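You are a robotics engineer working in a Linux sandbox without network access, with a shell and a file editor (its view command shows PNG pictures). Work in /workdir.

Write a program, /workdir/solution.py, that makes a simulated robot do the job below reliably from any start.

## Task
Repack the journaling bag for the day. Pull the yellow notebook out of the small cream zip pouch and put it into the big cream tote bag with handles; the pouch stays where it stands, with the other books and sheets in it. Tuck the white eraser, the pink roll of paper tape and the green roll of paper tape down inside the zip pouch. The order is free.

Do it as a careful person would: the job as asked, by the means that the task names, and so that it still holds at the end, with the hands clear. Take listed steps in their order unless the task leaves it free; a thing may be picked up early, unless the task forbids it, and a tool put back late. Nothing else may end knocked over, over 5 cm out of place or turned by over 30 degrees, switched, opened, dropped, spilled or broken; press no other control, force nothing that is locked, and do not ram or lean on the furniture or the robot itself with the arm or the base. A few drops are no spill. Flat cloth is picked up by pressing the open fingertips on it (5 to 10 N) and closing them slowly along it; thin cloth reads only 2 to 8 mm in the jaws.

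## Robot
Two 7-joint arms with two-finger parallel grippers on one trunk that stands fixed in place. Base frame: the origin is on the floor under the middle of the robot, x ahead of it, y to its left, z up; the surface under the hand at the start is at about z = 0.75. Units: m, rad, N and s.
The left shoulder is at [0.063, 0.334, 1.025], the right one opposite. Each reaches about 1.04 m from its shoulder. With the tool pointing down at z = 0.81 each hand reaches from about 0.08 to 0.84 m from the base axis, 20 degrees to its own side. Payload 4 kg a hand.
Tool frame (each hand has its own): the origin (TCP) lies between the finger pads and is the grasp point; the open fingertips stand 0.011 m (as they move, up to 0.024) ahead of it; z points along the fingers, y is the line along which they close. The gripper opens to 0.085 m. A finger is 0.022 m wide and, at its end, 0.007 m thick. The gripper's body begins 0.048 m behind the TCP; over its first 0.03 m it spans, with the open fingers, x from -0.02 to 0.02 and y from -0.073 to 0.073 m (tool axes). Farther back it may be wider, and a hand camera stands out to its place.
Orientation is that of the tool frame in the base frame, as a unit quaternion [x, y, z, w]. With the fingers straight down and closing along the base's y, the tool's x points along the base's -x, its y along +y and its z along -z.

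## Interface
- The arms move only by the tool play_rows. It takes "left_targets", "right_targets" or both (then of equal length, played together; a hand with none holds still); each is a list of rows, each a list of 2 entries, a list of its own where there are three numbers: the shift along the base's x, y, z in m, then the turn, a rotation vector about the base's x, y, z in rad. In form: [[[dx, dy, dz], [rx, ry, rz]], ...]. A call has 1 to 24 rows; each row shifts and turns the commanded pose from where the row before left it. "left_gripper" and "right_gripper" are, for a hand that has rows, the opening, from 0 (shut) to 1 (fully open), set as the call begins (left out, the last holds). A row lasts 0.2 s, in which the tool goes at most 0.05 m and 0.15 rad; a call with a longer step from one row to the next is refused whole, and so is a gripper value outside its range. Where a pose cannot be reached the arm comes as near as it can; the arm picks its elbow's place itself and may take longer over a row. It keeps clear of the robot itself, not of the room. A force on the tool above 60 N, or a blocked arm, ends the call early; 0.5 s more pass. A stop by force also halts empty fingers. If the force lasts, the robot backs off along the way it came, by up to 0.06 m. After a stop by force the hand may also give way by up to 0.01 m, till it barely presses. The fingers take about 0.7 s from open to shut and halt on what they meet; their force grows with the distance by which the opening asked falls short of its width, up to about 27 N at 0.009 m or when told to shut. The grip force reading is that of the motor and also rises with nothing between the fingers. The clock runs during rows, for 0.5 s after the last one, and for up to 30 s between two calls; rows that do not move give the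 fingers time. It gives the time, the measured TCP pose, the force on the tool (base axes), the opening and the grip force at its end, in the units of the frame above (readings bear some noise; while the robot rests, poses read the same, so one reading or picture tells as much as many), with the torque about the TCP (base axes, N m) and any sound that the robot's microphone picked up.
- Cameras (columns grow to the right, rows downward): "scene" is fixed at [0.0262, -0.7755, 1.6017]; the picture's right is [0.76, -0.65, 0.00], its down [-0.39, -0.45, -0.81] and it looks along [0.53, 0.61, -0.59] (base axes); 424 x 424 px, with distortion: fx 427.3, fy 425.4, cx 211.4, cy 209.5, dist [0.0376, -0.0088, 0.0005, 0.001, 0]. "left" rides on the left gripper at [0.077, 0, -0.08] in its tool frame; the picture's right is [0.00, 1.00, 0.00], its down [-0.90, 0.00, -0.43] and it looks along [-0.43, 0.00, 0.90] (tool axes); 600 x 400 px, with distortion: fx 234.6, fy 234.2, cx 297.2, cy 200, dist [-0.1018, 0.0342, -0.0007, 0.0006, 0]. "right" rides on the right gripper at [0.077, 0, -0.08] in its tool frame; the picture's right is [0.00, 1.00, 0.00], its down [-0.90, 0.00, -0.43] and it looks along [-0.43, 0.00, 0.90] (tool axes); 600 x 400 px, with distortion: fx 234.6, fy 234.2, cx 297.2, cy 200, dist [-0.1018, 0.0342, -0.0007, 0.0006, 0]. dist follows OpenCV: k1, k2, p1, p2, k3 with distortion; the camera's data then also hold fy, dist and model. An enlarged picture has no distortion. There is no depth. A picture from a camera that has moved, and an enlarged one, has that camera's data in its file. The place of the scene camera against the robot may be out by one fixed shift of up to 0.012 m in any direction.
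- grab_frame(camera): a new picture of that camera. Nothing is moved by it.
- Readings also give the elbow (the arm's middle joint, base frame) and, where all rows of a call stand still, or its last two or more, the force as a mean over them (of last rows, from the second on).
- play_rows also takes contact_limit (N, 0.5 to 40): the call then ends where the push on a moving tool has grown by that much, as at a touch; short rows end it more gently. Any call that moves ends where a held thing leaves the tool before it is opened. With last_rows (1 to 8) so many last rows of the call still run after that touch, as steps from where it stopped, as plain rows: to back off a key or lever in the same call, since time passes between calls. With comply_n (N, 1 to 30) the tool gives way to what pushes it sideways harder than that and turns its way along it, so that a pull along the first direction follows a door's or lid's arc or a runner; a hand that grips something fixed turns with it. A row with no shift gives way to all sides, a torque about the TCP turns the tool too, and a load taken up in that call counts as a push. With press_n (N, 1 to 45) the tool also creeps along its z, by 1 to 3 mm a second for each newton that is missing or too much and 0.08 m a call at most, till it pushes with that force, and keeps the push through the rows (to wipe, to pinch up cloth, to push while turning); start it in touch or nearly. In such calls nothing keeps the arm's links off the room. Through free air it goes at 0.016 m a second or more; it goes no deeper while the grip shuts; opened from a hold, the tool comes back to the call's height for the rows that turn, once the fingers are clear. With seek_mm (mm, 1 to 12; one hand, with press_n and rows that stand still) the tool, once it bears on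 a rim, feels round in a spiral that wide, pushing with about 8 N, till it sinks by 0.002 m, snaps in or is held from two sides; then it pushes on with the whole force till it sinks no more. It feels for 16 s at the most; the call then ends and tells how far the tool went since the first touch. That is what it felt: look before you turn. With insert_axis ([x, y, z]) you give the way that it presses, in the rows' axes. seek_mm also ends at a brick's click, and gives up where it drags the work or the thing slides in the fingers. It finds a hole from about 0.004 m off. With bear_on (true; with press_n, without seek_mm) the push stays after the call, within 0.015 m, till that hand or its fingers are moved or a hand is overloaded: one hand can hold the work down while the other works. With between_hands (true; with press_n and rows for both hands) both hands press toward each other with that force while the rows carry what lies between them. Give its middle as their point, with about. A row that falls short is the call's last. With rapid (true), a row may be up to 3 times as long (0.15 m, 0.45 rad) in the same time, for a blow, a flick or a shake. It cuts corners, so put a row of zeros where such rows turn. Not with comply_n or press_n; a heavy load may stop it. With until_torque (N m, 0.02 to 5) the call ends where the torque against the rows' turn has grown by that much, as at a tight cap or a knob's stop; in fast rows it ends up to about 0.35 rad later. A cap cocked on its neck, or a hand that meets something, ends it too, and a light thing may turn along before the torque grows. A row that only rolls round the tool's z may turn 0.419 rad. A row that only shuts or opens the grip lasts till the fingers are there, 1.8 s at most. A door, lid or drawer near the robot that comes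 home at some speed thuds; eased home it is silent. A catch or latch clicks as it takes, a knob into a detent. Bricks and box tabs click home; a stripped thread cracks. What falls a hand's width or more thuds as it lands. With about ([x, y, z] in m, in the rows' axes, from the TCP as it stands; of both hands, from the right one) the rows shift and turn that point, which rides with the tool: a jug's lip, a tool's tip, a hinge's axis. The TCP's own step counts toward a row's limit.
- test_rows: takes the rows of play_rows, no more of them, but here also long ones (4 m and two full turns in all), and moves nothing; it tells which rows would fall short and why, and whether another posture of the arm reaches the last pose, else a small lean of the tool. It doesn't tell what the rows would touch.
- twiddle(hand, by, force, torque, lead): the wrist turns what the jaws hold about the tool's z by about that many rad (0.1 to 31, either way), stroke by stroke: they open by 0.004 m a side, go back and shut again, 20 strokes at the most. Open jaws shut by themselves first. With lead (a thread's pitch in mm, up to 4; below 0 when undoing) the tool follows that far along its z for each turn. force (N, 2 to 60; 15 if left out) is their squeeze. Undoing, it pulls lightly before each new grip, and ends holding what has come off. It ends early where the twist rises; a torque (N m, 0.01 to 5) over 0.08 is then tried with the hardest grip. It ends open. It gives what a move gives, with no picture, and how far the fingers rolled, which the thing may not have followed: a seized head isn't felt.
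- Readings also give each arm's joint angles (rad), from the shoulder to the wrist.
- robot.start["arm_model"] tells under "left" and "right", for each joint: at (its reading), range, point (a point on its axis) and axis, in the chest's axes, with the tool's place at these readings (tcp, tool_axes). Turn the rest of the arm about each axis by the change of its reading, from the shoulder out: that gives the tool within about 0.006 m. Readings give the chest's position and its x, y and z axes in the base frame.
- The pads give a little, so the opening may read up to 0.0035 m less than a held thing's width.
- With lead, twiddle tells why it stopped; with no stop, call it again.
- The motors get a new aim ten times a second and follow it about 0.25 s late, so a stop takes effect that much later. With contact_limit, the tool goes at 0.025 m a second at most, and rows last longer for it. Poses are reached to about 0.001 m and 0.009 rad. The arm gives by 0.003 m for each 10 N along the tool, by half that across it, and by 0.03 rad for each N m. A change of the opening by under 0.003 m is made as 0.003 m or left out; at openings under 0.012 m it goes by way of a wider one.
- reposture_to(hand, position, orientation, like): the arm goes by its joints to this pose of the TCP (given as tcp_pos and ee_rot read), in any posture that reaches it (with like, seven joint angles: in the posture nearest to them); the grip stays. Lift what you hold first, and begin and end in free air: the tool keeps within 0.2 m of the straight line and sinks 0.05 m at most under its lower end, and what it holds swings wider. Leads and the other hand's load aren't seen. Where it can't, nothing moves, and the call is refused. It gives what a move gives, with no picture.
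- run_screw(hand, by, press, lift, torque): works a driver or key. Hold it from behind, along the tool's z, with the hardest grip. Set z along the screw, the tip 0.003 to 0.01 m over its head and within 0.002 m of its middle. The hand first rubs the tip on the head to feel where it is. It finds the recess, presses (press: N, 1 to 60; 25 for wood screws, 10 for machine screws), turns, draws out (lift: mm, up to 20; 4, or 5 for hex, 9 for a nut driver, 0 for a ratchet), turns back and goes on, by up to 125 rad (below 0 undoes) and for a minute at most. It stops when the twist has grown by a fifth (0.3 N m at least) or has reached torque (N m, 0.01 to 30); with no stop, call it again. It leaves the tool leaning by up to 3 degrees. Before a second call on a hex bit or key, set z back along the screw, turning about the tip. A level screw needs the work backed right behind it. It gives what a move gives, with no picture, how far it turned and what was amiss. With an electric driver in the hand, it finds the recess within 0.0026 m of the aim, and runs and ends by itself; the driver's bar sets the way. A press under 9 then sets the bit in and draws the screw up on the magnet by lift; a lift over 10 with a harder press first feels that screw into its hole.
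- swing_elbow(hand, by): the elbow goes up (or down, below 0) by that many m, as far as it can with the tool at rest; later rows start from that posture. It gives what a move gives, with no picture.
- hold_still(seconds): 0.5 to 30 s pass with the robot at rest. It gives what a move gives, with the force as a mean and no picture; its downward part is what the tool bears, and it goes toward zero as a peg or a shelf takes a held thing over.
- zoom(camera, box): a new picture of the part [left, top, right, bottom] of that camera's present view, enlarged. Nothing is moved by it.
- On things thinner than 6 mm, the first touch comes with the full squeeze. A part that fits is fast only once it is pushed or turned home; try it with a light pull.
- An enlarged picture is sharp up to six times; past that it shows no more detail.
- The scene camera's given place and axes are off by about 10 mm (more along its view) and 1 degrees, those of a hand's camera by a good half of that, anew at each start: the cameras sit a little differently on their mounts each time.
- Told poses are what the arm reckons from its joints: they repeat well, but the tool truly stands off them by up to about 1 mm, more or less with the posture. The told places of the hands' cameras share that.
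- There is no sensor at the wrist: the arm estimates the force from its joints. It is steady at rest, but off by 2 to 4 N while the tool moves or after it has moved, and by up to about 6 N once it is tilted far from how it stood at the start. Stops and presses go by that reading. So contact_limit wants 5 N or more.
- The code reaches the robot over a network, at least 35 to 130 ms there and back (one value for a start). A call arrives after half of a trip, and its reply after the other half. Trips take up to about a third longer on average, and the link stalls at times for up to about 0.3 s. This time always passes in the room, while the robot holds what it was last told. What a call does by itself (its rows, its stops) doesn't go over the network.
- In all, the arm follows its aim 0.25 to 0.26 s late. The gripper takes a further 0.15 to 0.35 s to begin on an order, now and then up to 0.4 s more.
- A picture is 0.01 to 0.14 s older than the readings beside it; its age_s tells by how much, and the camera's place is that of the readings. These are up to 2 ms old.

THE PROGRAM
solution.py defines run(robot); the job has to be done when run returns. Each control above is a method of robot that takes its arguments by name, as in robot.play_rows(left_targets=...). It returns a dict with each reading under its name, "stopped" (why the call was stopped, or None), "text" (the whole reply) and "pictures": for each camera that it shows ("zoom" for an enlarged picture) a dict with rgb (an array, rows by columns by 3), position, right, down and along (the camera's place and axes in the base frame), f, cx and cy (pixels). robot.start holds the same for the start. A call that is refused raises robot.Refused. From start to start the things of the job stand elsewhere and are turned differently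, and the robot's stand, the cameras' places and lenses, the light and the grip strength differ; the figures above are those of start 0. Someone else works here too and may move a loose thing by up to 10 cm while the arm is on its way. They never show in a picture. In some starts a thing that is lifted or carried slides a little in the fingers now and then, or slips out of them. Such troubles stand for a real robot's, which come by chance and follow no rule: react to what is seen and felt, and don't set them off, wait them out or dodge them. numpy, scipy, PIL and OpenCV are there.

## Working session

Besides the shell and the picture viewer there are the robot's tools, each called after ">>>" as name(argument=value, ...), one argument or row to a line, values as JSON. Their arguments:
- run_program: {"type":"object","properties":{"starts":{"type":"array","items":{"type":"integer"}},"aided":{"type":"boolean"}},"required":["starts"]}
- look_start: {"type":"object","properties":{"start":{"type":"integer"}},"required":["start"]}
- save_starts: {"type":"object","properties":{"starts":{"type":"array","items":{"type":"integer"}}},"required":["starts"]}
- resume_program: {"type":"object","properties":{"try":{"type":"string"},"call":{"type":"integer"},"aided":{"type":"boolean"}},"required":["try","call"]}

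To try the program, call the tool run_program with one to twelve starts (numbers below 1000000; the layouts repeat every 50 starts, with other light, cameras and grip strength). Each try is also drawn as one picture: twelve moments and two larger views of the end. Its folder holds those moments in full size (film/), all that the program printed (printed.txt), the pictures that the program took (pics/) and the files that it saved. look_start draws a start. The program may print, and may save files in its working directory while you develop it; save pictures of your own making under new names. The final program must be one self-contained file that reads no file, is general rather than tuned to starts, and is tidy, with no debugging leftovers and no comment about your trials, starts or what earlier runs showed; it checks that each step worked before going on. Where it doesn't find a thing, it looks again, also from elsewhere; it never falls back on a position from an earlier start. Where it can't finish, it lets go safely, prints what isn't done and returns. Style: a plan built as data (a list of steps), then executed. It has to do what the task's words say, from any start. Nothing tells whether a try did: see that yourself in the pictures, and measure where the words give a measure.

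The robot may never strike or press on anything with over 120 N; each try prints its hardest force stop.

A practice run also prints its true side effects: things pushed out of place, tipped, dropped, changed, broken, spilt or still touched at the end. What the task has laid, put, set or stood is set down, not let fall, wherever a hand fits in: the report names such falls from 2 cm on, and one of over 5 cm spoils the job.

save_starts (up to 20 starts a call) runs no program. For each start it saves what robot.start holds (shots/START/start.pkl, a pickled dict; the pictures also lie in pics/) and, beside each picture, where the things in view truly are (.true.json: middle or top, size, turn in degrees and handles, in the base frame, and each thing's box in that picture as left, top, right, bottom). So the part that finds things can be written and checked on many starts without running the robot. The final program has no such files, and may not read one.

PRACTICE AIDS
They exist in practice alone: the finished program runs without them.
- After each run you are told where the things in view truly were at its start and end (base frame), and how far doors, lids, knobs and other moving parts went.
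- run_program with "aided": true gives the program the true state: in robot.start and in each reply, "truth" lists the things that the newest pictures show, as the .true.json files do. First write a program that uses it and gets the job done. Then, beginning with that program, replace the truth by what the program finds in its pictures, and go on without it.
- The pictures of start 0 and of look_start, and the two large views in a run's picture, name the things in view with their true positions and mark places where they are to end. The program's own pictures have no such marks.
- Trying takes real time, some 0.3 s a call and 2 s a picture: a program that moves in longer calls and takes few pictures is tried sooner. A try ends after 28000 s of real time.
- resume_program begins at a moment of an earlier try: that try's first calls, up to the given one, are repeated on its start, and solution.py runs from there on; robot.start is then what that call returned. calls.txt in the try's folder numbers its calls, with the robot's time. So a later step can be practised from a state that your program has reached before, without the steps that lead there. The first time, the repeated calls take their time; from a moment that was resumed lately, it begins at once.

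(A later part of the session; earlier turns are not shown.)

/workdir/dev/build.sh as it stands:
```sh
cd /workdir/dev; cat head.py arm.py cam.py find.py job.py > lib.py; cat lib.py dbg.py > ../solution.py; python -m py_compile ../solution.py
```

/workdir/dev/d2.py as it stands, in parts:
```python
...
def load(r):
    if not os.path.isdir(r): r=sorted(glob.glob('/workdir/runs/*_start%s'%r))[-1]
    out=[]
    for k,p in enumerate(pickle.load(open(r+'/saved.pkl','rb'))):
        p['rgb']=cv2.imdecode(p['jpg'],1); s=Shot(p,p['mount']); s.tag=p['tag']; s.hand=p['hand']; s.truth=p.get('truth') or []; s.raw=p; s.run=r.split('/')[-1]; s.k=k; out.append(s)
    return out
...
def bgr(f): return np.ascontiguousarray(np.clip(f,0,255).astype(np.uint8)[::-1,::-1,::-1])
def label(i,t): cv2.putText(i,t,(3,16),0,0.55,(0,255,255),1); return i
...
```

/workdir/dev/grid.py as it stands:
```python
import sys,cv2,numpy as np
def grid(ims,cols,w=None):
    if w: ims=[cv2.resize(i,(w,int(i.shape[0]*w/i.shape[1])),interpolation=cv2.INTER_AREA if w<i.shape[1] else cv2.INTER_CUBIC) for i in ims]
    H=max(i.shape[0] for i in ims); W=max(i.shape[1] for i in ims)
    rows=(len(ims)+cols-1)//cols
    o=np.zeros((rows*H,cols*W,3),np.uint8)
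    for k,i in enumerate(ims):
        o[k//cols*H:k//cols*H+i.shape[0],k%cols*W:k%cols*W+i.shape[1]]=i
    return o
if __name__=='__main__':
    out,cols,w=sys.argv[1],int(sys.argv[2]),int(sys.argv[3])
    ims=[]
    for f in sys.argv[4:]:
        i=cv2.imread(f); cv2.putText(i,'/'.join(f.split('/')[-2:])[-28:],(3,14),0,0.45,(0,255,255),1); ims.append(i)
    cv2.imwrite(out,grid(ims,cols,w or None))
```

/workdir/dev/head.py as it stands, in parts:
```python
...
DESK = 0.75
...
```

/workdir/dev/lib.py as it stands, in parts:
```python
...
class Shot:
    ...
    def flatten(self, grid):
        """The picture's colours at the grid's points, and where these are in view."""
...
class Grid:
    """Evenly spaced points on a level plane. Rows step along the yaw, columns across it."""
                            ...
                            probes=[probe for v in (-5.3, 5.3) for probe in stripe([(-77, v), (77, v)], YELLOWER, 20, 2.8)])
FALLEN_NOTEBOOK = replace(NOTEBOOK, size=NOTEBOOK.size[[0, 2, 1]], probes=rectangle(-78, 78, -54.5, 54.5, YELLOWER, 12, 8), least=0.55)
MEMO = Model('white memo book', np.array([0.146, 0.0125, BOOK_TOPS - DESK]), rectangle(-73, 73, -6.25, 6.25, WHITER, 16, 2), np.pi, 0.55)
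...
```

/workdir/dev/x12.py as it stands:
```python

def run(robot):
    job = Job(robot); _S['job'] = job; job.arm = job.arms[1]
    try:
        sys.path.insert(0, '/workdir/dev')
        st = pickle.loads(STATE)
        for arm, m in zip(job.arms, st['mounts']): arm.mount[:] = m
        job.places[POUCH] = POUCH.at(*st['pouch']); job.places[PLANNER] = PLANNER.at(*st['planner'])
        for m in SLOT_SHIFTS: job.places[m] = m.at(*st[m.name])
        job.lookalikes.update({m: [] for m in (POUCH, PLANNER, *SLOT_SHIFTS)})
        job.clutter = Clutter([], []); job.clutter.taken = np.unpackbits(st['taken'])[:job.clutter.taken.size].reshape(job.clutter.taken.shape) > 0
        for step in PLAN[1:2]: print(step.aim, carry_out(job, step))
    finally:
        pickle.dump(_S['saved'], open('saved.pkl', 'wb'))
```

```bash
cd /workdir/dev; sed -n 400,770p job.py
```

```text
        self.check_hold()
        for offset in (0, -0.01, 0.006):
            way, _ = way_into_tote(self.held, self.places[PLANNER], offset) or (None, None)
            if way is None:
                continue
            arm.go(way[:1], step=0.025, turn=0.1)
            self.check_hold()
            arm.go(way[1:2], step=0.015)
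            arm.follow(way[2:], step=0.005, contact_limit=10)
            self.check_hold()
            self.stowed()
            if arm.pose.point(self.held.lead)[2] < DESK + 0.032:
                break
        else:
            raise Trouble('it meets something on its way down')
        self.release(0.01)
        back = arm.pose.moved(arm.pose.rot.apply([0, 0, -0.045]))
        arm.follow([back], step=0.008)
        arm.go([back.moved([-0.06, 0, 0.14])], step=0.025)
        arm.grip(FULL_OPENING)

    def stowed(self):
        pass

    def confirm_notebook(self):
        if not self.notebook_in_tote():
            raise Trouble('it does not show in the tote')

    def confirm_gap(self):
        if self.notebook_in_pouch():
            raise Trouble('the notebook is still there')

    # A notebook that has fallen on the desk

    def tilt_options(self, book):
        """Ways to slide the notebook to a free spot and tilt it up toward the shoulder: cost, arm, slide, heading and side."""
        things = self.bags + self.loose()
        start = max((Pose(book.top + UP * OPEN_TIP_AHEAD, book.yaw + turn) for turn in (np.pi / 2, -np.pi / 2)),
                    key=lambda pose: clearance(pose, things))
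        outline = Grid(np.zeros(3), np.pi / 2, *book.size[:2] + 0.01, 0.008).points.reshape(-1, 3)
        spots = Grid(book.top, 0, 0.32, 0.32, 0.04).points.reshape(-1, 3)
        for arm, spot, skew, side in product(self.arms, spots, (-0.4, 0, 0.4), (1, -1)):
            heading = bearing(spot - arm.shoulder) + skew + side * np.pi / 2
            there, turn = start.moved(spot - book.top), wrap(heading - book.yaw, np.pi)
            slide = [start, there, replace(there, heading=there.heading + turn)]
            tilt = way_to_tilt(replace(book, top=spot), heading, side, 4)
            if all(NEAREST_WRIST < arm.stretch(pose) < FARTHEST_WRIST for pose in slide + tilt) and abs(arm.twist(slide[-1])) < 2.7:
                swept = np.array([pose.point(outline) for pose in arm.between(slide, 0.04, 0.3)])
                brushed = self.clutter.share(swept) + sum((thing.distance(swept) == 0).mean() for thing in things)
                crowding = max(0, 0.03 - min(clearance(pose, things) for pose in slide[1:] + tilt))
                cost = 15 * brushed * len(swept) + 100 * crowding + self.clutter.share(tilt[-1].point(HAND[:, :3]))
                yield cost + 3 * np.linalg.norm(spot - book.top) + 0.3 * abs(turn) + 0.5 * abs(skew), arm, slide, heading, side

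    def slide_notebook(self, book):
        """Draws the notebook along under both open fingertips. Returns the heading and the side for tilting it there."""
        for _, arm, slide, heading, side in sorted(self.tilt_options(book), key=lambda option: option[0])[:10]:
            self.use(arm)
            tilt = way_to_tilt(FALLEN_NOTEBOOK.at(slide[-1].pos, heading), heading, side, 4)
            if arm.can_follow(self.route(arm.pose, slide[0]) + slide[1:] + tilt):
                self.travel(slide[0].moved(UP * 0.02), opening=FULL_OPENING)
                arm.follow([pose.moved(-UP * 0.005) for pose in slide], step=0.006, turn=0.06)
                self.places[FALLEN_NOTEBOOK] = FALLEN_NOTEBOOK.at(arm.pose.pos, heading)
                arm.follow([arm.pose.moved(UP * 0.04)], step=0.01)
                return heading, side
        raise Lost('no arm can tilt the fallen notebook up')

    def tilt_notebook(self, book, heading, side):
        arm = self.arm
        heading += wrap(book.yaw - heading, np.pi)
        over = side * toward(heading + np.pi / 2)
        way = way_to_tilt(book, heading, side, 36)
        self.travel(way[0].moved(UP * 0.025 - over * 0.008))
        arm.go([way[0].moved(UP * 0.004 - over * 0.008), way[0].moved(UP * 0.004 + over * 0.002)], step=0.006)
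        arm.follow([way[0].moved(over * 0.002 - UP * 0.01)], step=0.004)
        self.probe('down')
        arm.grip(FULL_OPENING - 0.011)
        self.probe('grip')
        way = [pose.moved(arm.pose.pos - way[0].pos) for pose in way]
        for part in (way[:10], way[10:20], way[20:26], way[26:30], way[30:]):
            self.probe(arm.follow(part))
        self.places[FALLEN_NOTEBOOK] = NOTEBOOK.at(book.top + over * 0.065, heading)
        arm.follow([arm.pose.moved(UP * 0.025 + over * 0.002)], step=0.004)
        self.probe('off')
        arm.follow([arm.pose.moved(UP * 0.1 + over * 0.03)], step=0.02, opening=FULL_OPENING)

    def probe(self, tag):
        pass

    def see_fallen_notebook(self):
        self.lose(FALLEN_NOTEBOOK, self.places.get(FALLEN_NOTEBOOK, self.places[POUCH]).top)
        self.search(FALLEN_NOTEBOOK)
        return self.places[FALLEN_NOTEBOOK]

    def raise_fallen_notebook(self):
        """Finds the notebook on the desk and stands it on its edge, as it is too wide for the fingers while it lies."""
        for _ in range(3):
            book = self.see_fallen_notebook()
            if book.is_on_edge:
                self.use(self.choose_book_grasp(self.arms, book).arm)
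                return book
            if book.is_raised:
                raise Lost('the notebook lies across the pouch')
            heading, side = self.slide_notebook(book)
            self.tilt_notebook(self.see_fallen_notebook(), heading, side)
        raise Trouble('it does not stand up')

    # The small things

    def gap(self, shift):
        gap = self.places.get(MEMO, self.places[POUCH])
        return replace(gap, top=raised_to(gap.top + gap.along * shift, BOOK_TOPS))

    def awkwardness(self, grasp):
        """How cramped a grasp is for the arm and among the things on the desk. Infinite if it cannot be made."""
        arm, pose = grasp.arm, grasp.pose
        pouch, tote = self.bags
        on_books = pose.pos[2] > BOOK_TOPS
        room = min(clearance(pose.moved(UP * rise), [tote] if on_books else [pouch, tote]) for rise in (0, 0.05))
        stretch, twist = arm.stretch(pose), abs(arm.twist(pose))
        if room < 0 or not NEAREST_WRIST < stretch < FARTHEST_WRIST - 0.003 or twist > 2.7:
            return np.inf
        if on_books:
            return 6 * abs(toward(pose.heading) @ pouch.along) + pose.pitch
        behind = np.linspace(-0.03 - 0.1 * np.sin(pose.pitch), 0.025, 14)
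        under = np.stack(np.meshgrid(behind, np.linspace(-0.06, 0.06, 13)), -1)
        ground = pose.pos + under @ [toward(pose.heading), toward(pose.heading + np.pi / 2)]
        crowding = 15 * max(0, 0.05 - room) + 100 * max(0, 0.012 - min(room, clearance(pose, self.loose(grasp.model))))
        strain = 5 * max(0, 0.4 - stretch, stretch - 0.68) + 0.3 * max(0, twist - 1.6)
        return 2 * self.clutter.share(ground) + crowding + strain

    def grasp_options(self, model):
        item = self.places[model]
        for arm, pitch in product(self.arms, (PICK_PITCH, PICK_PITCH / 2, 0)):
            for grasp in side_grasps(model, arm, item, pitch):
                repeats = sum(other.arm is arm and other.pose.is_near(grasp.pose, 0.02, 0.4) for other in self.tried)
                cost = self.awkwardness(grasp) + 0.4 * (arm is not self.arm) + 0.7 * repeats
                if cost == np.inf:
                    continue
                yield replace(grasp, cost=cost + grasp.cost / 4 + self.detour_cost + 0.2 * abs(arm.twist(grasp.pose)))
                if pitch == PICK_PITCH and not item.is_on_edge and not item.is_raised:
                    yield from self.tuck_options(replace(grasp, cost=cost + grasp.cost))

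    def tuck_options(self, grasp):
        arm, best = grasp.arm, SLOT_SHIFTS[grasp.model]
        for side, shift, tilt in product((1, -1), np.arange(best, grasp.width / 2 - 0.056, -0.011), (45, 40, 35, 30)):
            option = replace(grasp, side=side, shift=shift, tilt=tilt)
            goals = [in_gap(option, self.gap(shift), tilt, 0).moved(UP * 0.01), in_gap(option, self.gap(shift), 0, 0)]
            stretch = max(map(arm.stretch, goals))
            if stretch < FARTHEST_WRIST:
                turn = abs(arm.twist(grasp.pose) - arm.twist(goals[0]))
                strain = 0.2 * turn + 5 * max(0, stretch - 0.68)
                yield replace(option, cost=grasp.cost + strain + 10 * (best - shift) + 0.005 * (45 - tilt) ** 2)

    def choose_grasp(self, model):
        for grasp in sorted(self.grasp_options(model), key=lambda grasp: grasp.cost)[:30]:
            self.use(grasp.arm)
            way = self.route(self.arm.pose, grasp.pose)
            if grasp.side:
                into = way_into_gap(grasp, self.gap(grasp.shift))
                way += self.route(grasp.pose, into[0]) + into[-1:]
            if self.arm.can_follow(way):
                self.tried.append(grasp)
                return grasp
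        raise Trouble('no arm can take it')

    def approach(self, model):
        """Brings the open fingers over a small thing, following it if it has been moved. Returns the grasp."""
        for _ in range(5):
            if model not in self.places:
                self.search(model)
            grasp, arm = self.choose_grasp(model), self.arm
            hover = arm.eased(grasp.pose.moved(UP * 0.06))
            self.travel(hover, opening=min(grasp.width + 0.024, FULL_OPENING))
            item = self.spot(model, arm.look(), grasp.item.top) or self.look_around(model, grasp.item.top)
            if item is None:
                self.lose(model, grasp.item.top)
            elif item.shift_from(grasp.item) < 0.014:
                if not arm.pose.is_near(hover):
                    self.travel(hover)
                ways = side_grasps(model, arm, item, grasp.pose.pitch)
                nearest = min(ways, key=lambda other: abs(wrap(other.pose.heading - grasp.pose.heading)))
                return replace(grasp, item=nearest.item, pose=nearest.pose, lead=nearest.lead)
        raise Trouble('it does not stay in its place')

    def take(self, model):
        grasp = self.approach(model)
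        arm = self.arm
        arm.go([grasp.pose.moved(UP * 0.04), grasp.pose.moved(UP * 0.02)], step=0.02)
        if arm.lower(grasp.pose, slack=0.004, step=0.005, limit=7) > 0.004:
            raise Trouble('the fingers did not get down beside it')
        arm.grip(grasp.width - 0.012)
        self.hold(grasp)

    def set_down(self):
        """Lays the held small thing on a free spot that both arms reach. One that was on edge is tipped over there."""
        arm, grasp = self.arm, self.held
        model, item, pitch = grasp.model, grasp.item, grasp.pose.pitch
        if item.is_on_edge:
            pitch += rad(55 if pitch < rad(10) else -55)
        level = Pose(np.zeros(3), 0, pitch)
        middle = np.array([0.45, 0, DESK - min(tips_height(level), level.point(grasp.lead)[2])])

        def cost(pose):
            crowding = max(0, 0.15 - min(thing.distance(pose.pos) for thing in self.bags + self.loose(model)))
            return self.awkwardness(replace(grasp, pose=pose)) + 10 * crowding + 2 * np.linalg.norm(pose.pos - middle)

        spots = Grid(middle, 0, 0.24, 0.36, 0.03).points.reshape(-1, 3)
        pose = min((Pose(spot, bearing(spot - arm.shoulder), pitch) for spot in spots), key=cost)
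        self.travel(pose.moved(UP * 0.025), step=0.03, turn=0.12)
        self.check_hold()
        arm.lower(pose, slack=0.015, step=0.004, limit=6)
        self.release(0.02)
        self.places[model] = model.at(pose.point(grasp.pose.local(item.top)), item.yaw + pose.heading - grasp.pose.heading)
        arm.go([pose.moved(UP * 0.06)], step=0.02)

    def pick(self, model):
        for self.detour_cost in (2, 5, 20):
            self.take(model)
            if self.held.side:
                return
            self.set_down()
        raise Trouble('no arm can take it to the pouch')

    def look_at_gap(self):
        """Finds the gap between the books, with the thing to be tucked in the hand."""
        arm = self.arm
        for rise, aside in ((0.17, 0.015), (0.22, 0.02), (0.16, 0.005)):
            pouch = self.places[POUCH]
            heading = pouch.yaw + self.held.side * np.pi / 2
            pose = Pose.putting(CAMERA, pouch.top + UP * rise + toward(heading) * aside, heading)
            self.travel(arm.eased(pose, pose.local(pouch.top)), step=0.03, turn=0.12)
            self.check_hold()
            shot = arm.look()
            if not self.held.is_seated(shot, arm.pose):
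                raise Trouble('it has slid in the fingers')
            gap = gap_in(shot, pouch)
            if gap:
                self.places[MEMO] = gap
                return self.gap(self.held.shift)
            self.spot(POUCH, shot, pouch.top)
        raise Trouble('the gap between the books does not show')

    def tuck(self, model):
        """Works the held thing into the gap, sawing a little if it sticks, and leaves it standing there."""
        arm, grasp = self.arm, self.held
        gap = self.look_at_gap()
        over, wedged, *upright = way_into_gap(grasp, gap)
        arm.go([arm.eased(over.moved(UP * 0.03), grasp.lead), over], step=0.02, turn=0.1)
        arm.settle(over)
        unloaded = arm.read('wrist_force')[2]
        for stroke in (0, 0.004, -0.004):
            arm.follow([wedged.moved(gap.along * stroke)], step=0.003, contact_limit=7)
            self.inserted(gap, BOOK_TOPS - arm.pose.point(grasp.lead)[2])
            self.check_hold()
            if arm.pose.point(grasp.lead)[2] > BOOK_TOPS - 0.002 or arm.read('wrist_force')[2] > unloaded + 6:
                raise Trouble('it does not go in between the books')
            if arm.pose.pos[2] < wedged.pos[2] + 0.002:
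                break
        else:
            raise Trouble('it sticks between the books')
        arm.follow(upright, step=0.003, turn=0.06, contact_limit=7)
        self.inserted(gap, BOOK_TOPS - arm.pose.point(grasp.lead)[2])
        if arm.pose.point(grasp.lead)[2] > BOOK_TOPS - 0.0065 or arm.pose.pitch > PICK_PITCH - rad(70):
            raise Trouble('it does not stand upright between the books')
        self.release(0.008)
        self.lose(model, gap.top)
        arm.follow([arm.pose.moved(UP * 0.05)], step=0.015)

    def inserted(self, slot, depth):
        pass

    def press_down(self, model):
        """Presses the shut fingertips down to the books' tops, so that nothing is left standing out of the gap."""
        arm = self.arm
        down = Pose.putting([TIP_HALF_WIDTH, 0, TIP_AHEAD], raised_to(self.clues[model], BOOK_TOPS + 0.003), arm.pose.heading, arm.pose.pitch)
        arm.go([down.moved(UP * 0.05)], step=0.015)
        arm.grip(0)
        height = arm.lower(down, step=0.005)
        self.pressed(height)
        arm.go([down.moved(UP * 0.06)], step=0.02)
        arm.grip(FULL_OPENING)
        if height > 0.015:
            raise Trouble('it stands out of the pouch')

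    def pressed(self, height):
        pass

    def confirm_tucked(self, model):
        if self.spot(model, self.look_into_pouch(0.24), self.places[POUCH].top):
            raise Trouble('it has not gone down between the books')

    # When a step fails

    def let_go(self):
        """Lowers what is held until it rests on something, and opens the fingers."""
        arm = self.arm
        drop = arm.pose.point(self.held.lead)[2] - DESK
        arm.follow([arm.pose.moved(-UP * drop)], step=0.005, contact_limit=5)
        self.release(0.01)

    def recover(self):
        arm, grasp = self.arm, self.held
        if grasp and grasp.model in SLOT_SHIFTS:
            if self.holding:
                with suppress(Trouble, self.robot.Refused):
                    arm.go([arm.eased(arm.pose.moved(UP * 0.03))], step=0.008)
                    self.set_down()
            if self.held:
                self.lose(grasp.model, arm.pose.pos)
        if self.holding:
            self.let_go()
        elif arm.opening > arm.asked + 0.0015:
            self.release(0.01)
        self.held = None
        arm.follow([arm.eased(arm.pose.moved(UP * 0.05))], step=0.012)
        self.park()
        arm.grip(FULL_OPENING)


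# ---------------------------------------------------------------- the plan

@dataclass
class Step:
    """Actions that are run in turn on a thing, and again if one fails. Without an essential step the rest cannot be done."""
    aim: str
    actions: list
    things: tuple = ()
    essential: bool = False


PLAN = [
    Step('find the bags', [Job.survey], essential=True),
    Step('move the yellow notebook from the pouch into the tote',
         [Job.pinch_notebook, Job.deepen_grip, Job.stow_notebook, Job.confirm_notebook]),
    Step('see that there is room in the pouch', [Job.confirm_gap], essential=True),
    *[Step(f'tuck the {model.name} into the pouch', [Job.pick, Job.tuck, Job.press_down, Job.confirm_tucked], (model,))
      for model in SLOT_SHIFTS],
    Step('bring the hands clear', [Job.park]),
]


def carry_out(job, step):
    for _ in range(6):
        try:
            for action in step.actions:
                action(job, *step.things)
            return True
        except (Trouble, job.robot.Refused) as trouble:
            print(f'{step.aim}: {trouble}')
            with suppress(Trouble, job.robot.Refused):
                job.recover()
            if isinstance(trouble, Lost):
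                break
    return False


def run(robot):
    job = Job(robot)
    blocked = False
    for step in PLAN:
        if blocked or not carry_out(job, step):
            print(f'NOT DONE: {step.aim}')
            blocked = blocked or step.essential
```

```bash
cd /workdir/dev; sed -i 's/YELLOWER, 12, 8), least=0.55)/YELLOWER, 12, 8), least=0.48)/' find.py; sh build.sh; cat lib.py dbg.py st.txt x12.py > ../solution.py; python -m py_compile ../solution.py
```

```text
(no output)
```

>>> resume_program(
  try="044_start337",
  call=52,
  aided=true,
)

```text
start 337: the program ran to its end; ended at 593 s after 262 calls; force stops 0; side effects: sticker album was pushed out of place; grey notebook was pushed out of place; memo book was pushed out of place; pouch was pushed out of place; picture: runs/056_start337/film.png
truly, at the start (base frame, m): yellow notebook middle [0.677, -0.156, 0.808], turned 82.0 degrees; canvas tote bag middle [0.968, 0.024, 0.834]; eraser middle [0.401, -0.111, 0.756], turned 156.0 degrees; canvas zip pouch middle [0.671, -0.155, 0.808]; washi tape roll middle [0.497, 0.128, 0.757], turned 170.0 degrees; washi tape roll middle [0.545, 0.354, 0.757], turned 160.0 degrees; sticker sheet middle [0.663, -0.179, 0.807], its own corners [[0.605, -0.173, 0.751], [0.72, -0.189, 0.751], [0.72, -0.185, 0.862], [0.606, -0.17, 0.862]], 10% lying open; sticker sheet middle [0.663, -0.178, 0.805], its own corners [[0.602, -0.171, 0.751], [0.723, -0.187, 0.751], [0.723, -0.185, 0.859], [0.603, -0.169, 0.859]], 10% lying open; kraft card middle [0.666, -0.182, 0.807], its own corners [[0.621, -0.177, 0.751], [0.711, -0.189, 0.751], [0.711, -0.185, 0.863], [0.622, -0.173, 0.863]], 11% lying open; grey notebook middle [0.67, -0.17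, 0.802], turned 83.0 degrees; grey notebook cover middle [0.671, -0.162, 0.803], turned to -0.0 degrees (shut 0.0, open 180.0); yellow notebook cover middle [0.678, -0.149, 0.807], turned to 0.0 degrees (shut 0.0, open 180.0); zip pull middle [0.759, -0.178, 0.877], turned to -5.7 degrees (shut 0.0, open 25.0); white memo book middle [0.679, -0.14, 0.803], turned -89.0 degrees; white memo book cover middle [0.68, -0.133, 0.804], turned to -0.0 degrees (shut 0.0, open 180.0); black sticker album cover middle [0.679, -0.128, 0.8], turned to -0.0 degrees (shut 0.0, open 180.0)
truly, at the end (base frame, m): yellow notebook middle [0.647, 0.185, 0.755], turned -46.0 degrees; canvas tote bag middle [0.968, 0.024, 0.834]; eraser middle [0.401, -0.111, 0.756], turned 156.0 degrees; canvas zip pouch middle [0.66, -0.234, 0.773]; washi tape roll middle [0.497, 0.128, 0.757], turned 170.0 degrees; washi tape roll middle [0.545, 0.354, 0.757], turned 160.0 degrees
truly, parts that move: grey notebook cover turns from 0 (shut) to 180 (open) degrees: -0 at the start, -0 to -0 on the way, 0 at the end; yellow notebook cover turns from 0 (shut) to 180 (open) degrees: 0 at the start, 0 to 80.5 on the way, 80.5 at the end; zip pull turns from 0 (shut) to 25 (open) degrees: -5.7 at the start, -5.7 to 25 on the way, 24.1 at the end; white memo book cover turns from 0 (shut) to 180 (open) degrees: -0 at the start, -0 to -0 on the way, -0 at the end; black sticker album cover turns from 0 (shut) to 180 (open) degrees: -0 at the start, -0 to -0 on the way, -0 at the end; key ring turns from 0 (shut) to 120 (open) degrees: 0.7 at the start, -13.1 to 0.7 on the way, -13.1 at the end; lobster clasp turns from 0 (shut) to 110 (open) degrees: -3.3 at the start, -3.4 to 42.4 on the way, 42.4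 at the end; flowered planner strap turns from 0 (shut) to 90 (open) degrees: -0 at the start, -0 to -0 on the way, -0 at the end
move the yellow notebook from the pouch into the tote: it does not stand up
move the yellow notebook from the pouch into the tote: the yellow notebook is nowhere to be seen
move the yellow notebook from the pouch into the tote False
```

```bash
cd /workdir; cut -c1-230 runs/056_start337/log.txt
```

```text
 139.2 pinch_notebook
 139.2   grasp right head -7 pitch 15 side 0 width 13 tilt 0 shift 0 cost 2.22
 139.2 notebook_in_tote
 147.4   look 0 look_into_tote right w 85.2 
 147.4   spot tote at [971.5  30.6]  score 0.59 moved [-2.5  0. ] err [3.5 6.6]
 147.4 notebook_in_pouch
 152.5   look 1 look_into_pouch right w 85.2 
 152.5   spot pouch None true [0.671, -0.156, 0.808]
 156.4   look 2 look_into_pouch right w 85.2 
 156.4   spot pouch None true [0.671, -0.156, 0.808]
 156.4 raise_fallen_notebook
 156.4 see_fallen_notebook
 156.4 search yellow notebook
 156.4 look_around yellow notebook
 160.3   look 3 look_around right w 85.2 
 160.3   spot yellow notebook None true [0.65, -0.064, 0.758]
 163.9   look 4 look_around right w 85.2 
 163.9   spot yellow notebook at [651.6 -65.3]  score 0.57 moved [-22.4  91.6] err [ 1.6 -1.3]
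 163.9 slide_notebook
 182.0 see_fallen_notebook
 182.0 search yellow notebook
 182.0 look_around yellow notebook
 185.8   look 5 look_around right w 85.2 
 185.8   spot yellow notebook at [615.2  49. ]  score 0.68 moved [ 1.4 -6.8] err [ 1.2 -6. ]
 185.8 tilt_notebook
 197.8    down w 85.7 g 1.3 roll 7.6 [616.6  61.3 767.1] F [-4.1, 0.6, 14.8] ([0.614, 0.052, 0.758], 180) -0.0
 200.0    grip w 78.9 g 21.4 roll 8.5 [617.3  62.5 769.2] F [0.8, 4.5, 15.2] ([0.613, 0.05, 0.758], 180) 0.0
 202.8    None w 78.9 g 16.7 roll -16.0 [615.3  48.8 795. ] F [-5.3, -3.1, 17.2] ([0.612, 0.042, 0.779], 156) -0.0
 206.2    None w 78.9 g 20.3 roll -42.1 [613.4  25.5 814.9] F [-5.2, -6.0, 17.3] ([0.611, 0.026, 0.797], 130) -0.0
 208.2    None w 78.9 g 17.0 roll -57.9 [611.4   9.  821.1] F [-3.8, -6.5, 17.4] ([0.61, 0.015, 0.804], 114) -0.0
 209.8    None w 78.4 g 15.9 roll -68.1 [609.8  -3.  822.6] F [1.6, -4.6, 15.5] ([0.609, 0.006, 0.806], 104) -0.0
 211.7   STOPPED stopped in row 4 (right hand): the held thing left the tool; the commanded pose  [607.6 -15.5 826.2]
 211.7    stopped in row 4 (right hand): the held thing left the tool; the comma w 75.1 g 1.8 roll -69.7 [607.6 -15.5 826.2] F [-0.4, 0.0, -0.4] ([0.607, -0.002, 0.807], 97) 0.0
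 213.9    off w 74.8 g 0.0 roll -69.4 [607.5 -18.  850. ] F [0.2, -2.0, -2.7] ([0.615, 0.059, 0.758], 180) -0.0
 215.9 see_fallen_notebook
 215.9 search yellow notebook
 215.9 look_around yellow notebook
 224.7   look 6 look_around right w 85.2 
 224.7   spot yellow notebook at [616.4  52.9]  score 0.77 moved [10.1 68.3] err [ 1.4 -6.1]
 224.7 slide_notebook
 224.7 park
 230.7   unwind right True [-0.7 -0.1 -0.1  1.5 -0.1  1.5  0.1]
 245.0 see_fallen_notebook
 245.0 search yellow notebook
 245.0 look_around yellow notebook
 248.8   look 7 look_around left w 85.2 
 248.8   spot yellow notebook at [618.1  57.6]  score 0.66 moved [0.4 5.7] err [ 3.1 -1.4]
 248.8 tilt_notebook
 255.3    down w 86.0 g 0.9 roll -7.8 [620.6  68.2 766.9] F [-5.9, 4.5, 15.7] ([0.615, 0.059, 0.758], 180) -0.0
 257.8    grip w 78.0 g 17.4 roll -8.8 [622.8  69.8 770. ] F [-3.7, 6.8, 18.2] ([0.617, 0.056, 0.758], 180) -0.0
 260.6    None w 78.0 g 16.9 roll 15.7 [621.2  55.3 796.2] F [-4.5, 3.2, 19.0] ([0.616, 0.048, 0.78], 155) -0.0
 264.1    None w 81.3 g 15.6 roll 42.7 [618.1  30.6 813.6] F [-2.3, -2.6, 15.7] ([0.614, 0.032, 0.797], 129) 0.1
 265.6   TEXT left hand out of reach, approached as far as the arm can: row 1 (row 1: joint 4 at its end (1 is at the shoulder); short by 0.004 m and 0.035 rad)
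 265.6    None w 77.5 g 16.6 roll 42.2 [618.1  30.3 816. ] F [-4.5, -1.8, 20.5] ([0.614, 0.031, 0.797], 129) 0.1
 267.6   TEXT left hand out of reach, approached as far as the arm can: row 3 (row 3: joint 4 at its end (1 is at the shoulder); short by 0.002 m and 0.07 rad)
 267.6    None w 77.5 g 16.6 roll 52.5 [617.   21.9 821.1] F [1.9, -2.4, 19.7] ([0.615, 0.026, 0.802], 119) 0.4
 270.2   TEXT left hand out of reach, approached as far as the arm can: row 3 (row 3: joint 4 at its end (1 is at the shoulder); short by 0.001 m and 0.052 rad)
 270.2    None w 76.0 g 15.3 roll 60.1 [615.3   9.3 824.4] F [3.8, 1.4, 20.5] ([0.615, 0.017, 0.805], 111) 0.4
 272.0   STOPPED stopped in row 5 (left hand): the held thing left the tool; the commanded pose i [611.1   8.8 826.4]
 272.0    off w 75.7 g 0.6 roll 59.4 [611.1   8.8 826.4] F [-1.2, 1.5, 2.6] ([0.619, 0.061, 0.758], 180) -0.0
 274.4   TEXT left hand out of reach, approached as far as the arm can: row 6 (row 6: joint 4, 6 at its end (1 is at the shoulder); short by 0.006 m and 0.017 rad)
 274.4 see_fallen_notebook
 274.4 search yellow notebook
 274.4 look_around yellow notebook
 278.9   look 8 look_around left w 85.2 
 278.9   spot yellow notebook at [621.2  59.6]  score 0.70 moved [11.  66.5] err [ 2.2 -1.4]
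 278.9 slide_notebook
 292.7 see_fallen_notebook
 292.7 search yellow notebook
 292.7 look_around yellow notebook
 296.7   look 9 look_around left w 85.2 
 296.7   spot yellow notebook at [623.1  96.5]  score 0.68 moved [ 0.1 -1.9] err [ 3.1 -0.5]
 296.7 tilt_notebook
 307.9    down w 85.7 g 0.4 roll -8.2 [622.   84.7 767. ] F [-6.7, 1.0, 16.4] ([0.62, 0.101, 0.758], 180) -0.0
 310.4    grip w 80.4 g 22.8 roll -8.5 [623.6  82.  769. ] F [-1.9, -2.0, 16.9] ([0.622, 0.101, 0.758], 180) -0.0
 313.1    None w 80.4 g 21.7 roll 15.7 [625.3  96.1 795.8] F [-5.3, -0.6, 19.1] ([0.623, 0.109, 0.778], 156) -0.0
 315.9    None w 80.1 g 28.1 roll 41.9 [628.5 121.4 815.9] F [-5.7, 5.5, 21.2] ([0.625, 0.125, 0.795], 129) -0.0
 317.9    None w 80.1 g 27.3 roll 57.5 [630.8 138.8 822.6] F [0.8, 6.1, 22.4] ([0.626, 0.137, 0.802], 114) -0.0
 319.6    None w 80.1 g 27.3 roll 68.5 [631.1 147.5 824.5] F [2.7, 6.8, 25.7] ([0.626, 0.141, 0.804], 102) -0.0
 321.8   STOPPED stopped in row 6 (left hand): the held thing left the tool; the commanded pose i [633.1 166.7 829.2]
 321.8    stopped in row 6 (left hand): the held thing left the tool; the comman w 75.1 g 2.9 roll 70.8 [633.1 166.7 829.2] F [-2.0, -1.8, 2.4] ([0.626, 0.152, 0.805], 92) 0.8
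 324.0    off w 74.0 g 0.2 roll 70.4 [633.6 168.9 851.7] F [-0.9, -0.3, -3.8] ([0.627, 0.162, 0.804], 81) -0.0
 326.0   TROUBLE in raise_fallen_notebook Trouble('it does not stand up') w 85.2 [636.6 199.  952.3] [-0.7  1.6 -1.7  1.1  0.5  1.3  2.9]
 326.0 recover
 327.7 park
 337.3   unwind left True [-0.8 -0.1 -0.2  1.5 -0.1  1.5  0.2]
 338.8 pinch_notebook
 338.8   grasp right head -7 pitch 20 side 0 width 13 tilt 0 shift 0 cost 2.00
 338.8 park
 340.6   unwind left True [-0.7 -0.1 -0.1  1.5 -0.1  1.5  0.1]
 340.6 notebook_in_tote
 349.2   look 10 look_into_tote right w 85.2 
 349.2   spot tote at [971.5  29.8]  score 0.62 moved [ 0.  -0.8] err [3.5 5.8]
 349.2 notebook_in_pouch
 355.1   look 11 look_into_pouch right w 85.2 
 355.1   spot pouch None true [0.66, -0.234, 0.773]
 359.3   look 12 look_into_pouch right w 85.2 
 359.3   spot pouch None true [0.66, -0.234, 0.773]
 359.3 raise_fallen_notebook
 359.3 see_fallen_notebook
 359.3 search yellow notebook
 359.3 look_around yellow notebook
 363.7   look 13 look_around right w 85.2 
 363.7   spot yellow notebook at [638.6 224.2]  score 0.81 moved [ 9.2 63. ] err [3.6 5.2]
 363.7 slide_notebook
 363.7 park
 371.9   unwind right True [-0.7 -0.1 -0.1  1.5 -0.1  1.5  0.1]
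 386.3 see_fallen_notebook
 386.3 search yellow notebook
 386.3 look_around yellow notebook
 390.8   look 14 look_around left w 85.2 
 390.8   spot yellow notebook at [639.8 186.1]  score 0.86 moved [-1.   1.5] err [3.8 5.1]
 390.8 tilt_notebook
 397.8    down w 85.7 g 1.0 roll 8.0 [638.8 173.7 767.2] F [-5.9, -0.8, 18.2] ([0.637, 0.184, 0.755], 0) -0.0
 400.5    grip w 78.9 g 24.7 roll 8.6 [639.5 170.3 769.5] F [-5.5, -2.5, 20.1] ([0.638, 0.184, 0.755], 0) -0.0
 403.8    None w 78.0 g 18.7 roll -15.8 [642.4 183.9 795.7] F [-4.8, -1.8, 19.0] ([0.639, 0.189, 0.774], 20) -0.0
 407.1    None w 79.2 g 19.5 roll -42.5 [646.2 209.6 815.7] F [-1.6, 3.0, 19.1] ([0.642, 0.205, 0.795], 47) -0.0
 409.1    None w 79.6 g 20.4 roll -57.3 [648.3 226.9 821.3] F [1.5, 5.9, 18.1] ([0.643, 0.217, 0.802], 61) -0.0
 411.1    None w 78.0 g 17.9 roll -68.3 [648.2 234.7 823.2] F [0.9, 3.3, 17.9] ([0.642, 0.221, 0.806], 73) -0.0
 413.2   STOPPED stopped in row 5 (left hand): the held thing left the tool; the commanded pose i [649.5 248.9 826.6]
 413.2    stopped in row 5 (left hand): the held thing left the tool; the comman w 74.8 g 1.3 roll -70.3 [649.5 248.9 826.6] F [-1.0, -2.0, -0.4] ([0.643, 0.229, 0.807], 81) -0.0
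 415.6    off w 74.0 g 0.1 roll -69.9 [650.  251.7 850.3] F [-1.5, -1.7, -3.4] ([0.636, 0.173, 0.755], 0) -0.0
 417.5 see_fallen_notebook
 417.5 search yellow notebook
 417.5 look_around yellow notebook
 421.9   look 15 look_around left w 85.2 
 421.9   spot yellow notebook at [638.7 172.9]  score 0.91 moved [-10.3 -77.6] err [ 2.7 -0.1]
 421.9 slide_notebook
 436.8 see_fallen_notebook
 436.8 search yellow notebook
 436.8 look_around yellow notebook
 440.7   look 16 look_around left w 85.2 
 440.7   spot yellow notebook at [639.4 177.8]  score 0.85 moved [-0.9  4.8] err [3.4 4.8]
 440.7 tilt_notebook
 447.6    down w 85.7 g 0.4 roll 8.0 [638.6 166.7 767. ] F [-5.7, 2.1, 16.4] ([0.636, 0.177, 0.755], 0) -0.0
 449.6    grip w 77.5 g 20.1 roll 8.3 [640.3 162.3 770.5] F [-5.5, -0.3, 19.2] ([0.638, 0.176, 0.755], 0) -0.0
 452.3    None w 78.4 g 17.2 roll -15.8 [641.3 172.1 793.8] F [-3.2, -5.6, 16.1] ([0.638, 0.178, 0.755], 0) 17.0
 455.1    None w 77.2 g 16.6 roll -42.9 [644.5 196.8 818. ] F [-2.5, -5.6, 17.7] ([0.639, 0.181, 0.755], 0) 44.4
 457.1    None w 76.8 g 15.6 roll -58.0 [646.7 213.9 826.2] F [-2.0, -8.6, 22.0] ([0.639, 0.182, 0.755], 0) 59.5
 458.8    None w 77.2 g 17.4 roll -68.5 [647.5 226.3 828.7] F [-1.8, -9.5, 27.9] ([0.639, 0.182, 0.755], 0) 70.2
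 460.8   STOPPED stopped in row 3 (left hand): the held thing left the tool; the commanded pose i [649.4 240.1 833. ]
 460.8    stopped in row 3 (left hand): the held thing left the tool; the comman w 75.7 g 3.8 roll -69.5 [649.4 240.1 833. ] F [-4.6, -2.3, 4.1] ([0.639, 0.183, 0.755], 0) 77.7
 462.9    off w 74.5 g 0.1 roll -68.8 [650.1 244.1 854.9] F [-1.4, -0.2, -3.2] ([0.639, 0.183, 0.755], 0) 78.9
 464.9 see_fallen_notebook
 464.9 search yellow notebook
 464.9 look_around yellow notebook
 469.3   look 17 look_around left w 85.2 
 469.3   spot yellow notebook at [641.8 192.8]  score 0.54 moved [ -5.5 -49.5] err [2.8 9.8]
 469.3 slide_notebook
 482.2 see_fallen_notebook
 482.2 search yellow notebook
 482.2 look_around yellow notebook
 485.8   look 18 look_around left w 85.2 
 485.8   spot yellow notebook None true [0.647, 0.185, 0.755]
 489.6   look 19 look_around left w 85.2 
 489.6   spot yellow notebook None true [0.647, 0.185, 0.755]
 489.6 park
 494.1   unwind left True [-0.7 -0.1 -0.2  1.5 -0.1  1.5  0.2]
 500.1   unwind left True [-0.1  0.2 -0.2  1.4  0.   1.5 -1.6]
 501.2   look 20 survey_shots left w 85.2 
 505.7   look 21 survey_shots left w 85.2 
 508.6   look 22 survey_shots left w 85.2 
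 517.3   unwind right True [-0.1  0.2 -0.2  1.4  0.   1.5 -1.6]
 518.4   look 23 survey_shots right w 85.2 
 523.2   look 24 survey_shots right w 85.2 
 526.1   look 25 survey_shots right w 85.2 
 528.9 look_around yellow notebook
 538.8   look 26 look_around left w 85.2 
 538.8   spot yellow notebook None true [0.647, 0.185, 0.755]
 542.4   look 27 look_around left w 85.2 
 542.4   spot yellow notebook None true [0.647, 0.185, 0.755]
 542.4 look_around yellow notebook
 545.9   look 28 look_around left w 85.2 
 545.9   spot yellow notebook None true [0.647, 0.185, 0.755]
 549.6   look 29 look_around left w 85.2 
 549.6   spot yellow notebook None true [0.647, 0.185, 0.755]
 549.6 look_around yellow notebook
 553.8   look 30 look_around left w 85.2 
 553.8   spot yellow notebook None true [0.647, 0.185, 0.755]
 557.4   look 31 look_around left w 85.2 
 557.4   spot yellow notebook None true [0.647, 0.185, 0.755]
 557.4 park
 562.6   unwind left True [-0.7 -0.1 -0.1  1.5 -0.1  1.5  0.1]
 562.6 look_around yellow notebook
 566.4   look 32 look_around right w 85.2 
 566.4   spot yellow notebook None true [0.647, 0.185, 0.755]
 570.0   look 33 look_around right w 85.2 
 570.0   spot yellow notebook None true [0.647, 0.185, 0.755]
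 570.0 look_around yellow notebook
 574.5   look 34 look_around right w 85.2 
 574.5   spot yellow notebook None true [0.647, 0.185, 0.755]
 578.3   look 35 look_around right w 85.2 
 578.3   spot yellow notebook None true [0.647, 0.185, 0.755]
 578.3 look_around yellow notebook
 581.5   look 36 look_around right w 85.2 
 581.5   spot yellow notebook None true [0.647, 0.185, 0.755]
 585.2   look 37 look_around right w 85.2 
 585.2   spot yellow notebook None true [0.647, 0.185, 0.755]
 585.2   TROUBLE in search Lost('the yellow notebook is nowhere to be seen') w 85.2 [ 640.  -166.5  974.2] [ 0.3  0.5 -0.   1.6  0.   0.6  0. ]
 585.2 recover
 587.5 park
 592.0   unwind right True [-0.7 -0.1 -0.2  1.5 -0.1  1.5  0.1]
```

View /workdir/runs/056_start337/film.png

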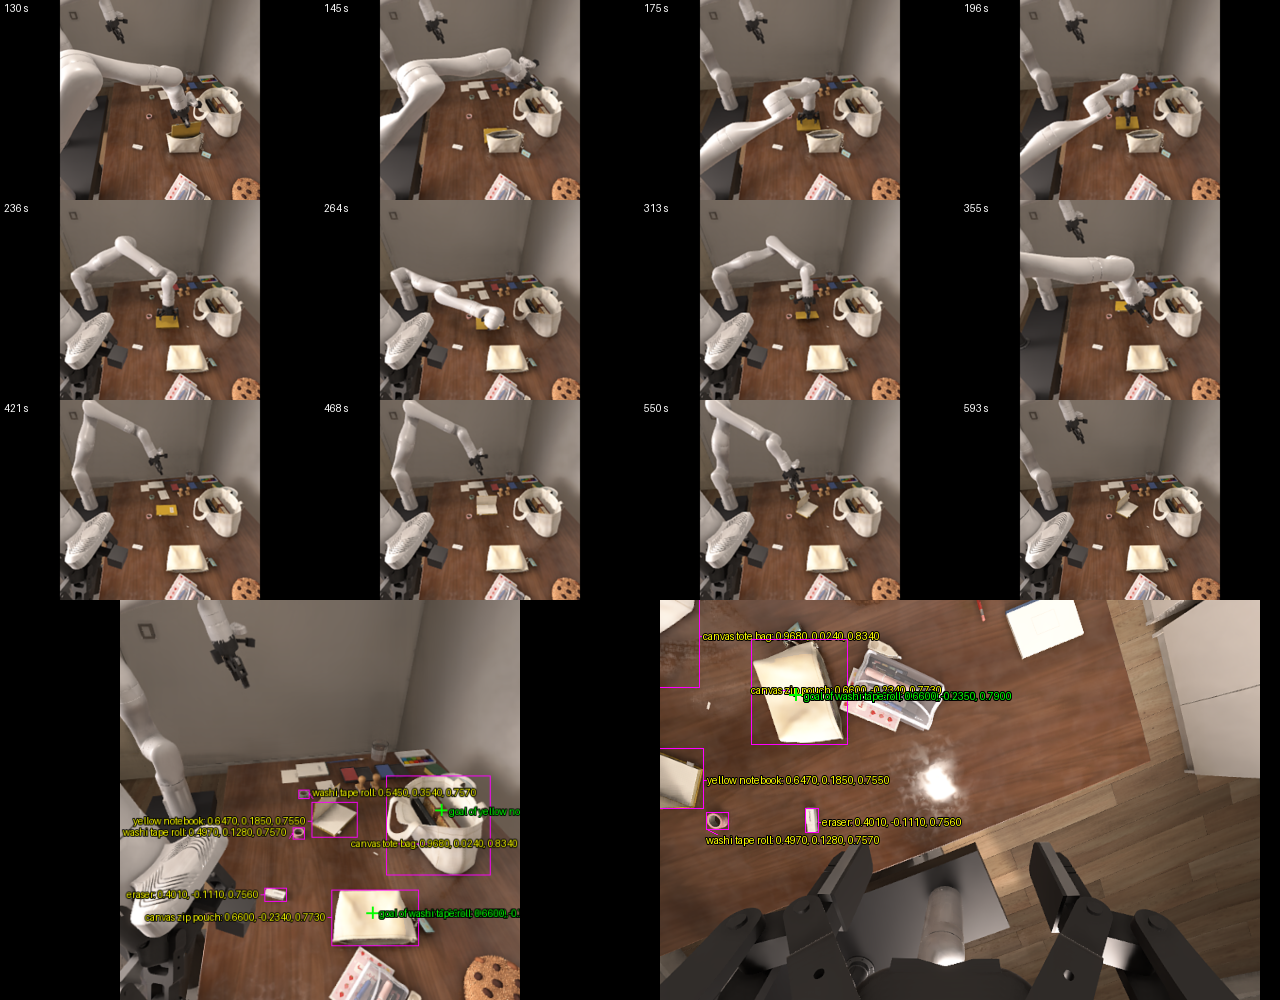

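```bash
cd /workdir/dev; ls ../runs | tail -30 | tr '\n' ' '; cat state.py; cat d2.py; ls /workdir/dev; ls ../shots | wc -l
```

```text
038_start324 039_start316 040_start316 041_start316 042_start316 043_start316 044_start316 044_start319 044_start325 044_start326 044_start327 044_start328 044_start329 044_start332 044_start336 044_start337 044_start338 044_start339 045_start316 046_start316 047_start316 048_start316 049_start337 050_start337 051_start337 052_start337 053_start337 054_start337 055_start337 056_start337 # python state.py RUN_DIR -> ../solution.py for a resume with the survey's results put in
from d2 import *
import zlib, base64
S = [s for s in load(sys.argv[1]) if s.tag == 'survey_shots'][:6]
class J(Job):
    def __init__(self): self.places = {}
job = J(); st = dict(mounts=[S[0].mount.tolist(), S[3].mount.tolist()])
for key, m in [('pouch', POUCH), ('planner', PLANNER)] + [(m.name, m) for m in SLOT_SHIFTS]:
    f = job.fits(m, S)[0]; job.places[m] = f; st[key] = (f.top.tolist(), float(f.yaw))
st['taken'] = np.packbits(Clutter(S, job.loose()).taken)
open('st.txt', 'w').write('\nimport zlib, base64\nSTATE = zlib.decompress(base64.b64decode(%r))\n' % base64.b64encode(zlib.compress(pickle.dumps(st))))
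print({k: v for k, v in st.items() if k != 'taken'})
import sys,pickle,os,glob; sys.path.insert(0,'/workdir/dev')
from lib import *
from grid import grid as G
np.set_printoptions(precision=2,suppress=True,linewidth=180)
def load(r):
    if not os.path.isdir(r): r=sorted(glob.glob('/workdir/runs/*_start%s'%r))[-1]
    out=[]
    for k,p in enumerate(pickle.load(open(r+'/saved.pkl','rb'))):
        p['rgb']=cv2.imdecode(p['jpg'],1); s=Shot(p,p['mount']); s.tag=p['tag']; s.hand=p['hand']; s.truth=p.get('truth') or []; s.raw=p; s.run=r.split('/')[-1]; s.k=k; out.append(s)
    return out
def true(shots,name):
    for s in shots:
        for t in s.truth:
            if t['name']==name: return t
def bgr(f): return np.ascontiguousarray(np.clip(f,0,255).astype(np.uint8)[::-1,::-1,::-1])
def label(i,t): cv2.putText(i,t,(3,16),0,0.55,(0,255,255),1); return i
def pic(s): return label(np.ascontiguousarray(s.rgb[...,::-1]),f'{s.run} {s.k} {s.tag}')
if __name__=='__main__':
    ims=[]
    for a in sys.argv[2:]:
        r,ks=a.split(':'); S=load(r); ims+=[pic(S[int(k)]) for k in ks.split(',')]
    cv2.imwrite('/workdir/v/a.png',G(ims,int(sys.argv[1])))
aid1.py
aid2.py
arm.py
base.py
build.sh
cam.py
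d2.py
data.py
dbg.py
e1.py
e10.py
e2.py
e3.py
e4.py
e5.py
e6.py
e7.py
e8.py
e9.py
er.npy
feas.py
find.py
find_v2.py
find_v3.py
find_v4.py
find_v5.py
geo.py
grid.py
head.py
job.py
job_v1.py
job_v2.py
job_v3.py
job_v4.py
job_v5.py
lay.py
lib.py
mean.pkl
mont.py
show.py
st.txt
state.py
t1.py
t10.py
t11.py
t12.py
t13.py
t14.py
t15.py
t16.py
t17.py
t18.py
t19.py
t2.py
t20.py
t21.py
t22.py
t23.py
t24.py
t25.py
t26.py
t27.py
t28.py
t29.py
t3.py
t30.py
t31.py
t32.py
t4.py
t5.py
t6.py
t7.py
t8.py
t9.py
x1.py
x10.py
x11.py
x12.py
x2.py
x3.py
x4.py
x5.py
x6.py
x7.py
x7h.py
x8.py
x9.py
50
```

```bash
cd /workdir/dev; cat > t33.py <<'EOF'
from d2 import *
ims=[]
for r in sys.argv[1:]:
    S=[s for s in load(r) if s.tag=='survey_shots'][:6]
    g=Grid([0.55,0,DESK],0,1.1,1.9,0.003)
    acc=[]
    for s in S:
        f,seen=s.flatten(g); f[~seen]=np.nan; acc.append(f)
    m=np.nan_to_num(np.nanmedian(acc,0))
    im=bgr(m)
    for x in (0.1,0.2,0.3):
        row=int(im.shape[0]-1-((x-0.55)/0.003+g.half[0])); cv2.line(im,(0,row),(20,row),(0,255,0),1); cv2.putText(im,str(x),(22,row+4),0,0.4,(0,255,0),1)
    for y in (-0.6,-0.3,0,0.3,0.6):
        c=int(im.shape[1]-1-(y/0.003+g.half[1])); cv2.line(im,(c,im.shape[0]-15),(c,im.shape[0]),(0,255,0),1)
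    ims.append(label(im,S[0].run))
cv2.imwrite('/workdir/v/a.png',G(ims,2))
EOF
python t33.py /workdir/runs/044_start337 /workdir/runs/044_start325 /workdir/runs/044_start326 /workdir/runs/044_start328 /workdir/runs/044_start332 /workdir/runs/044_start339 2>&1 | grep -v Warn
```

```text
  m=np.nan_to_num(np.nanmedian(acc,0))
```

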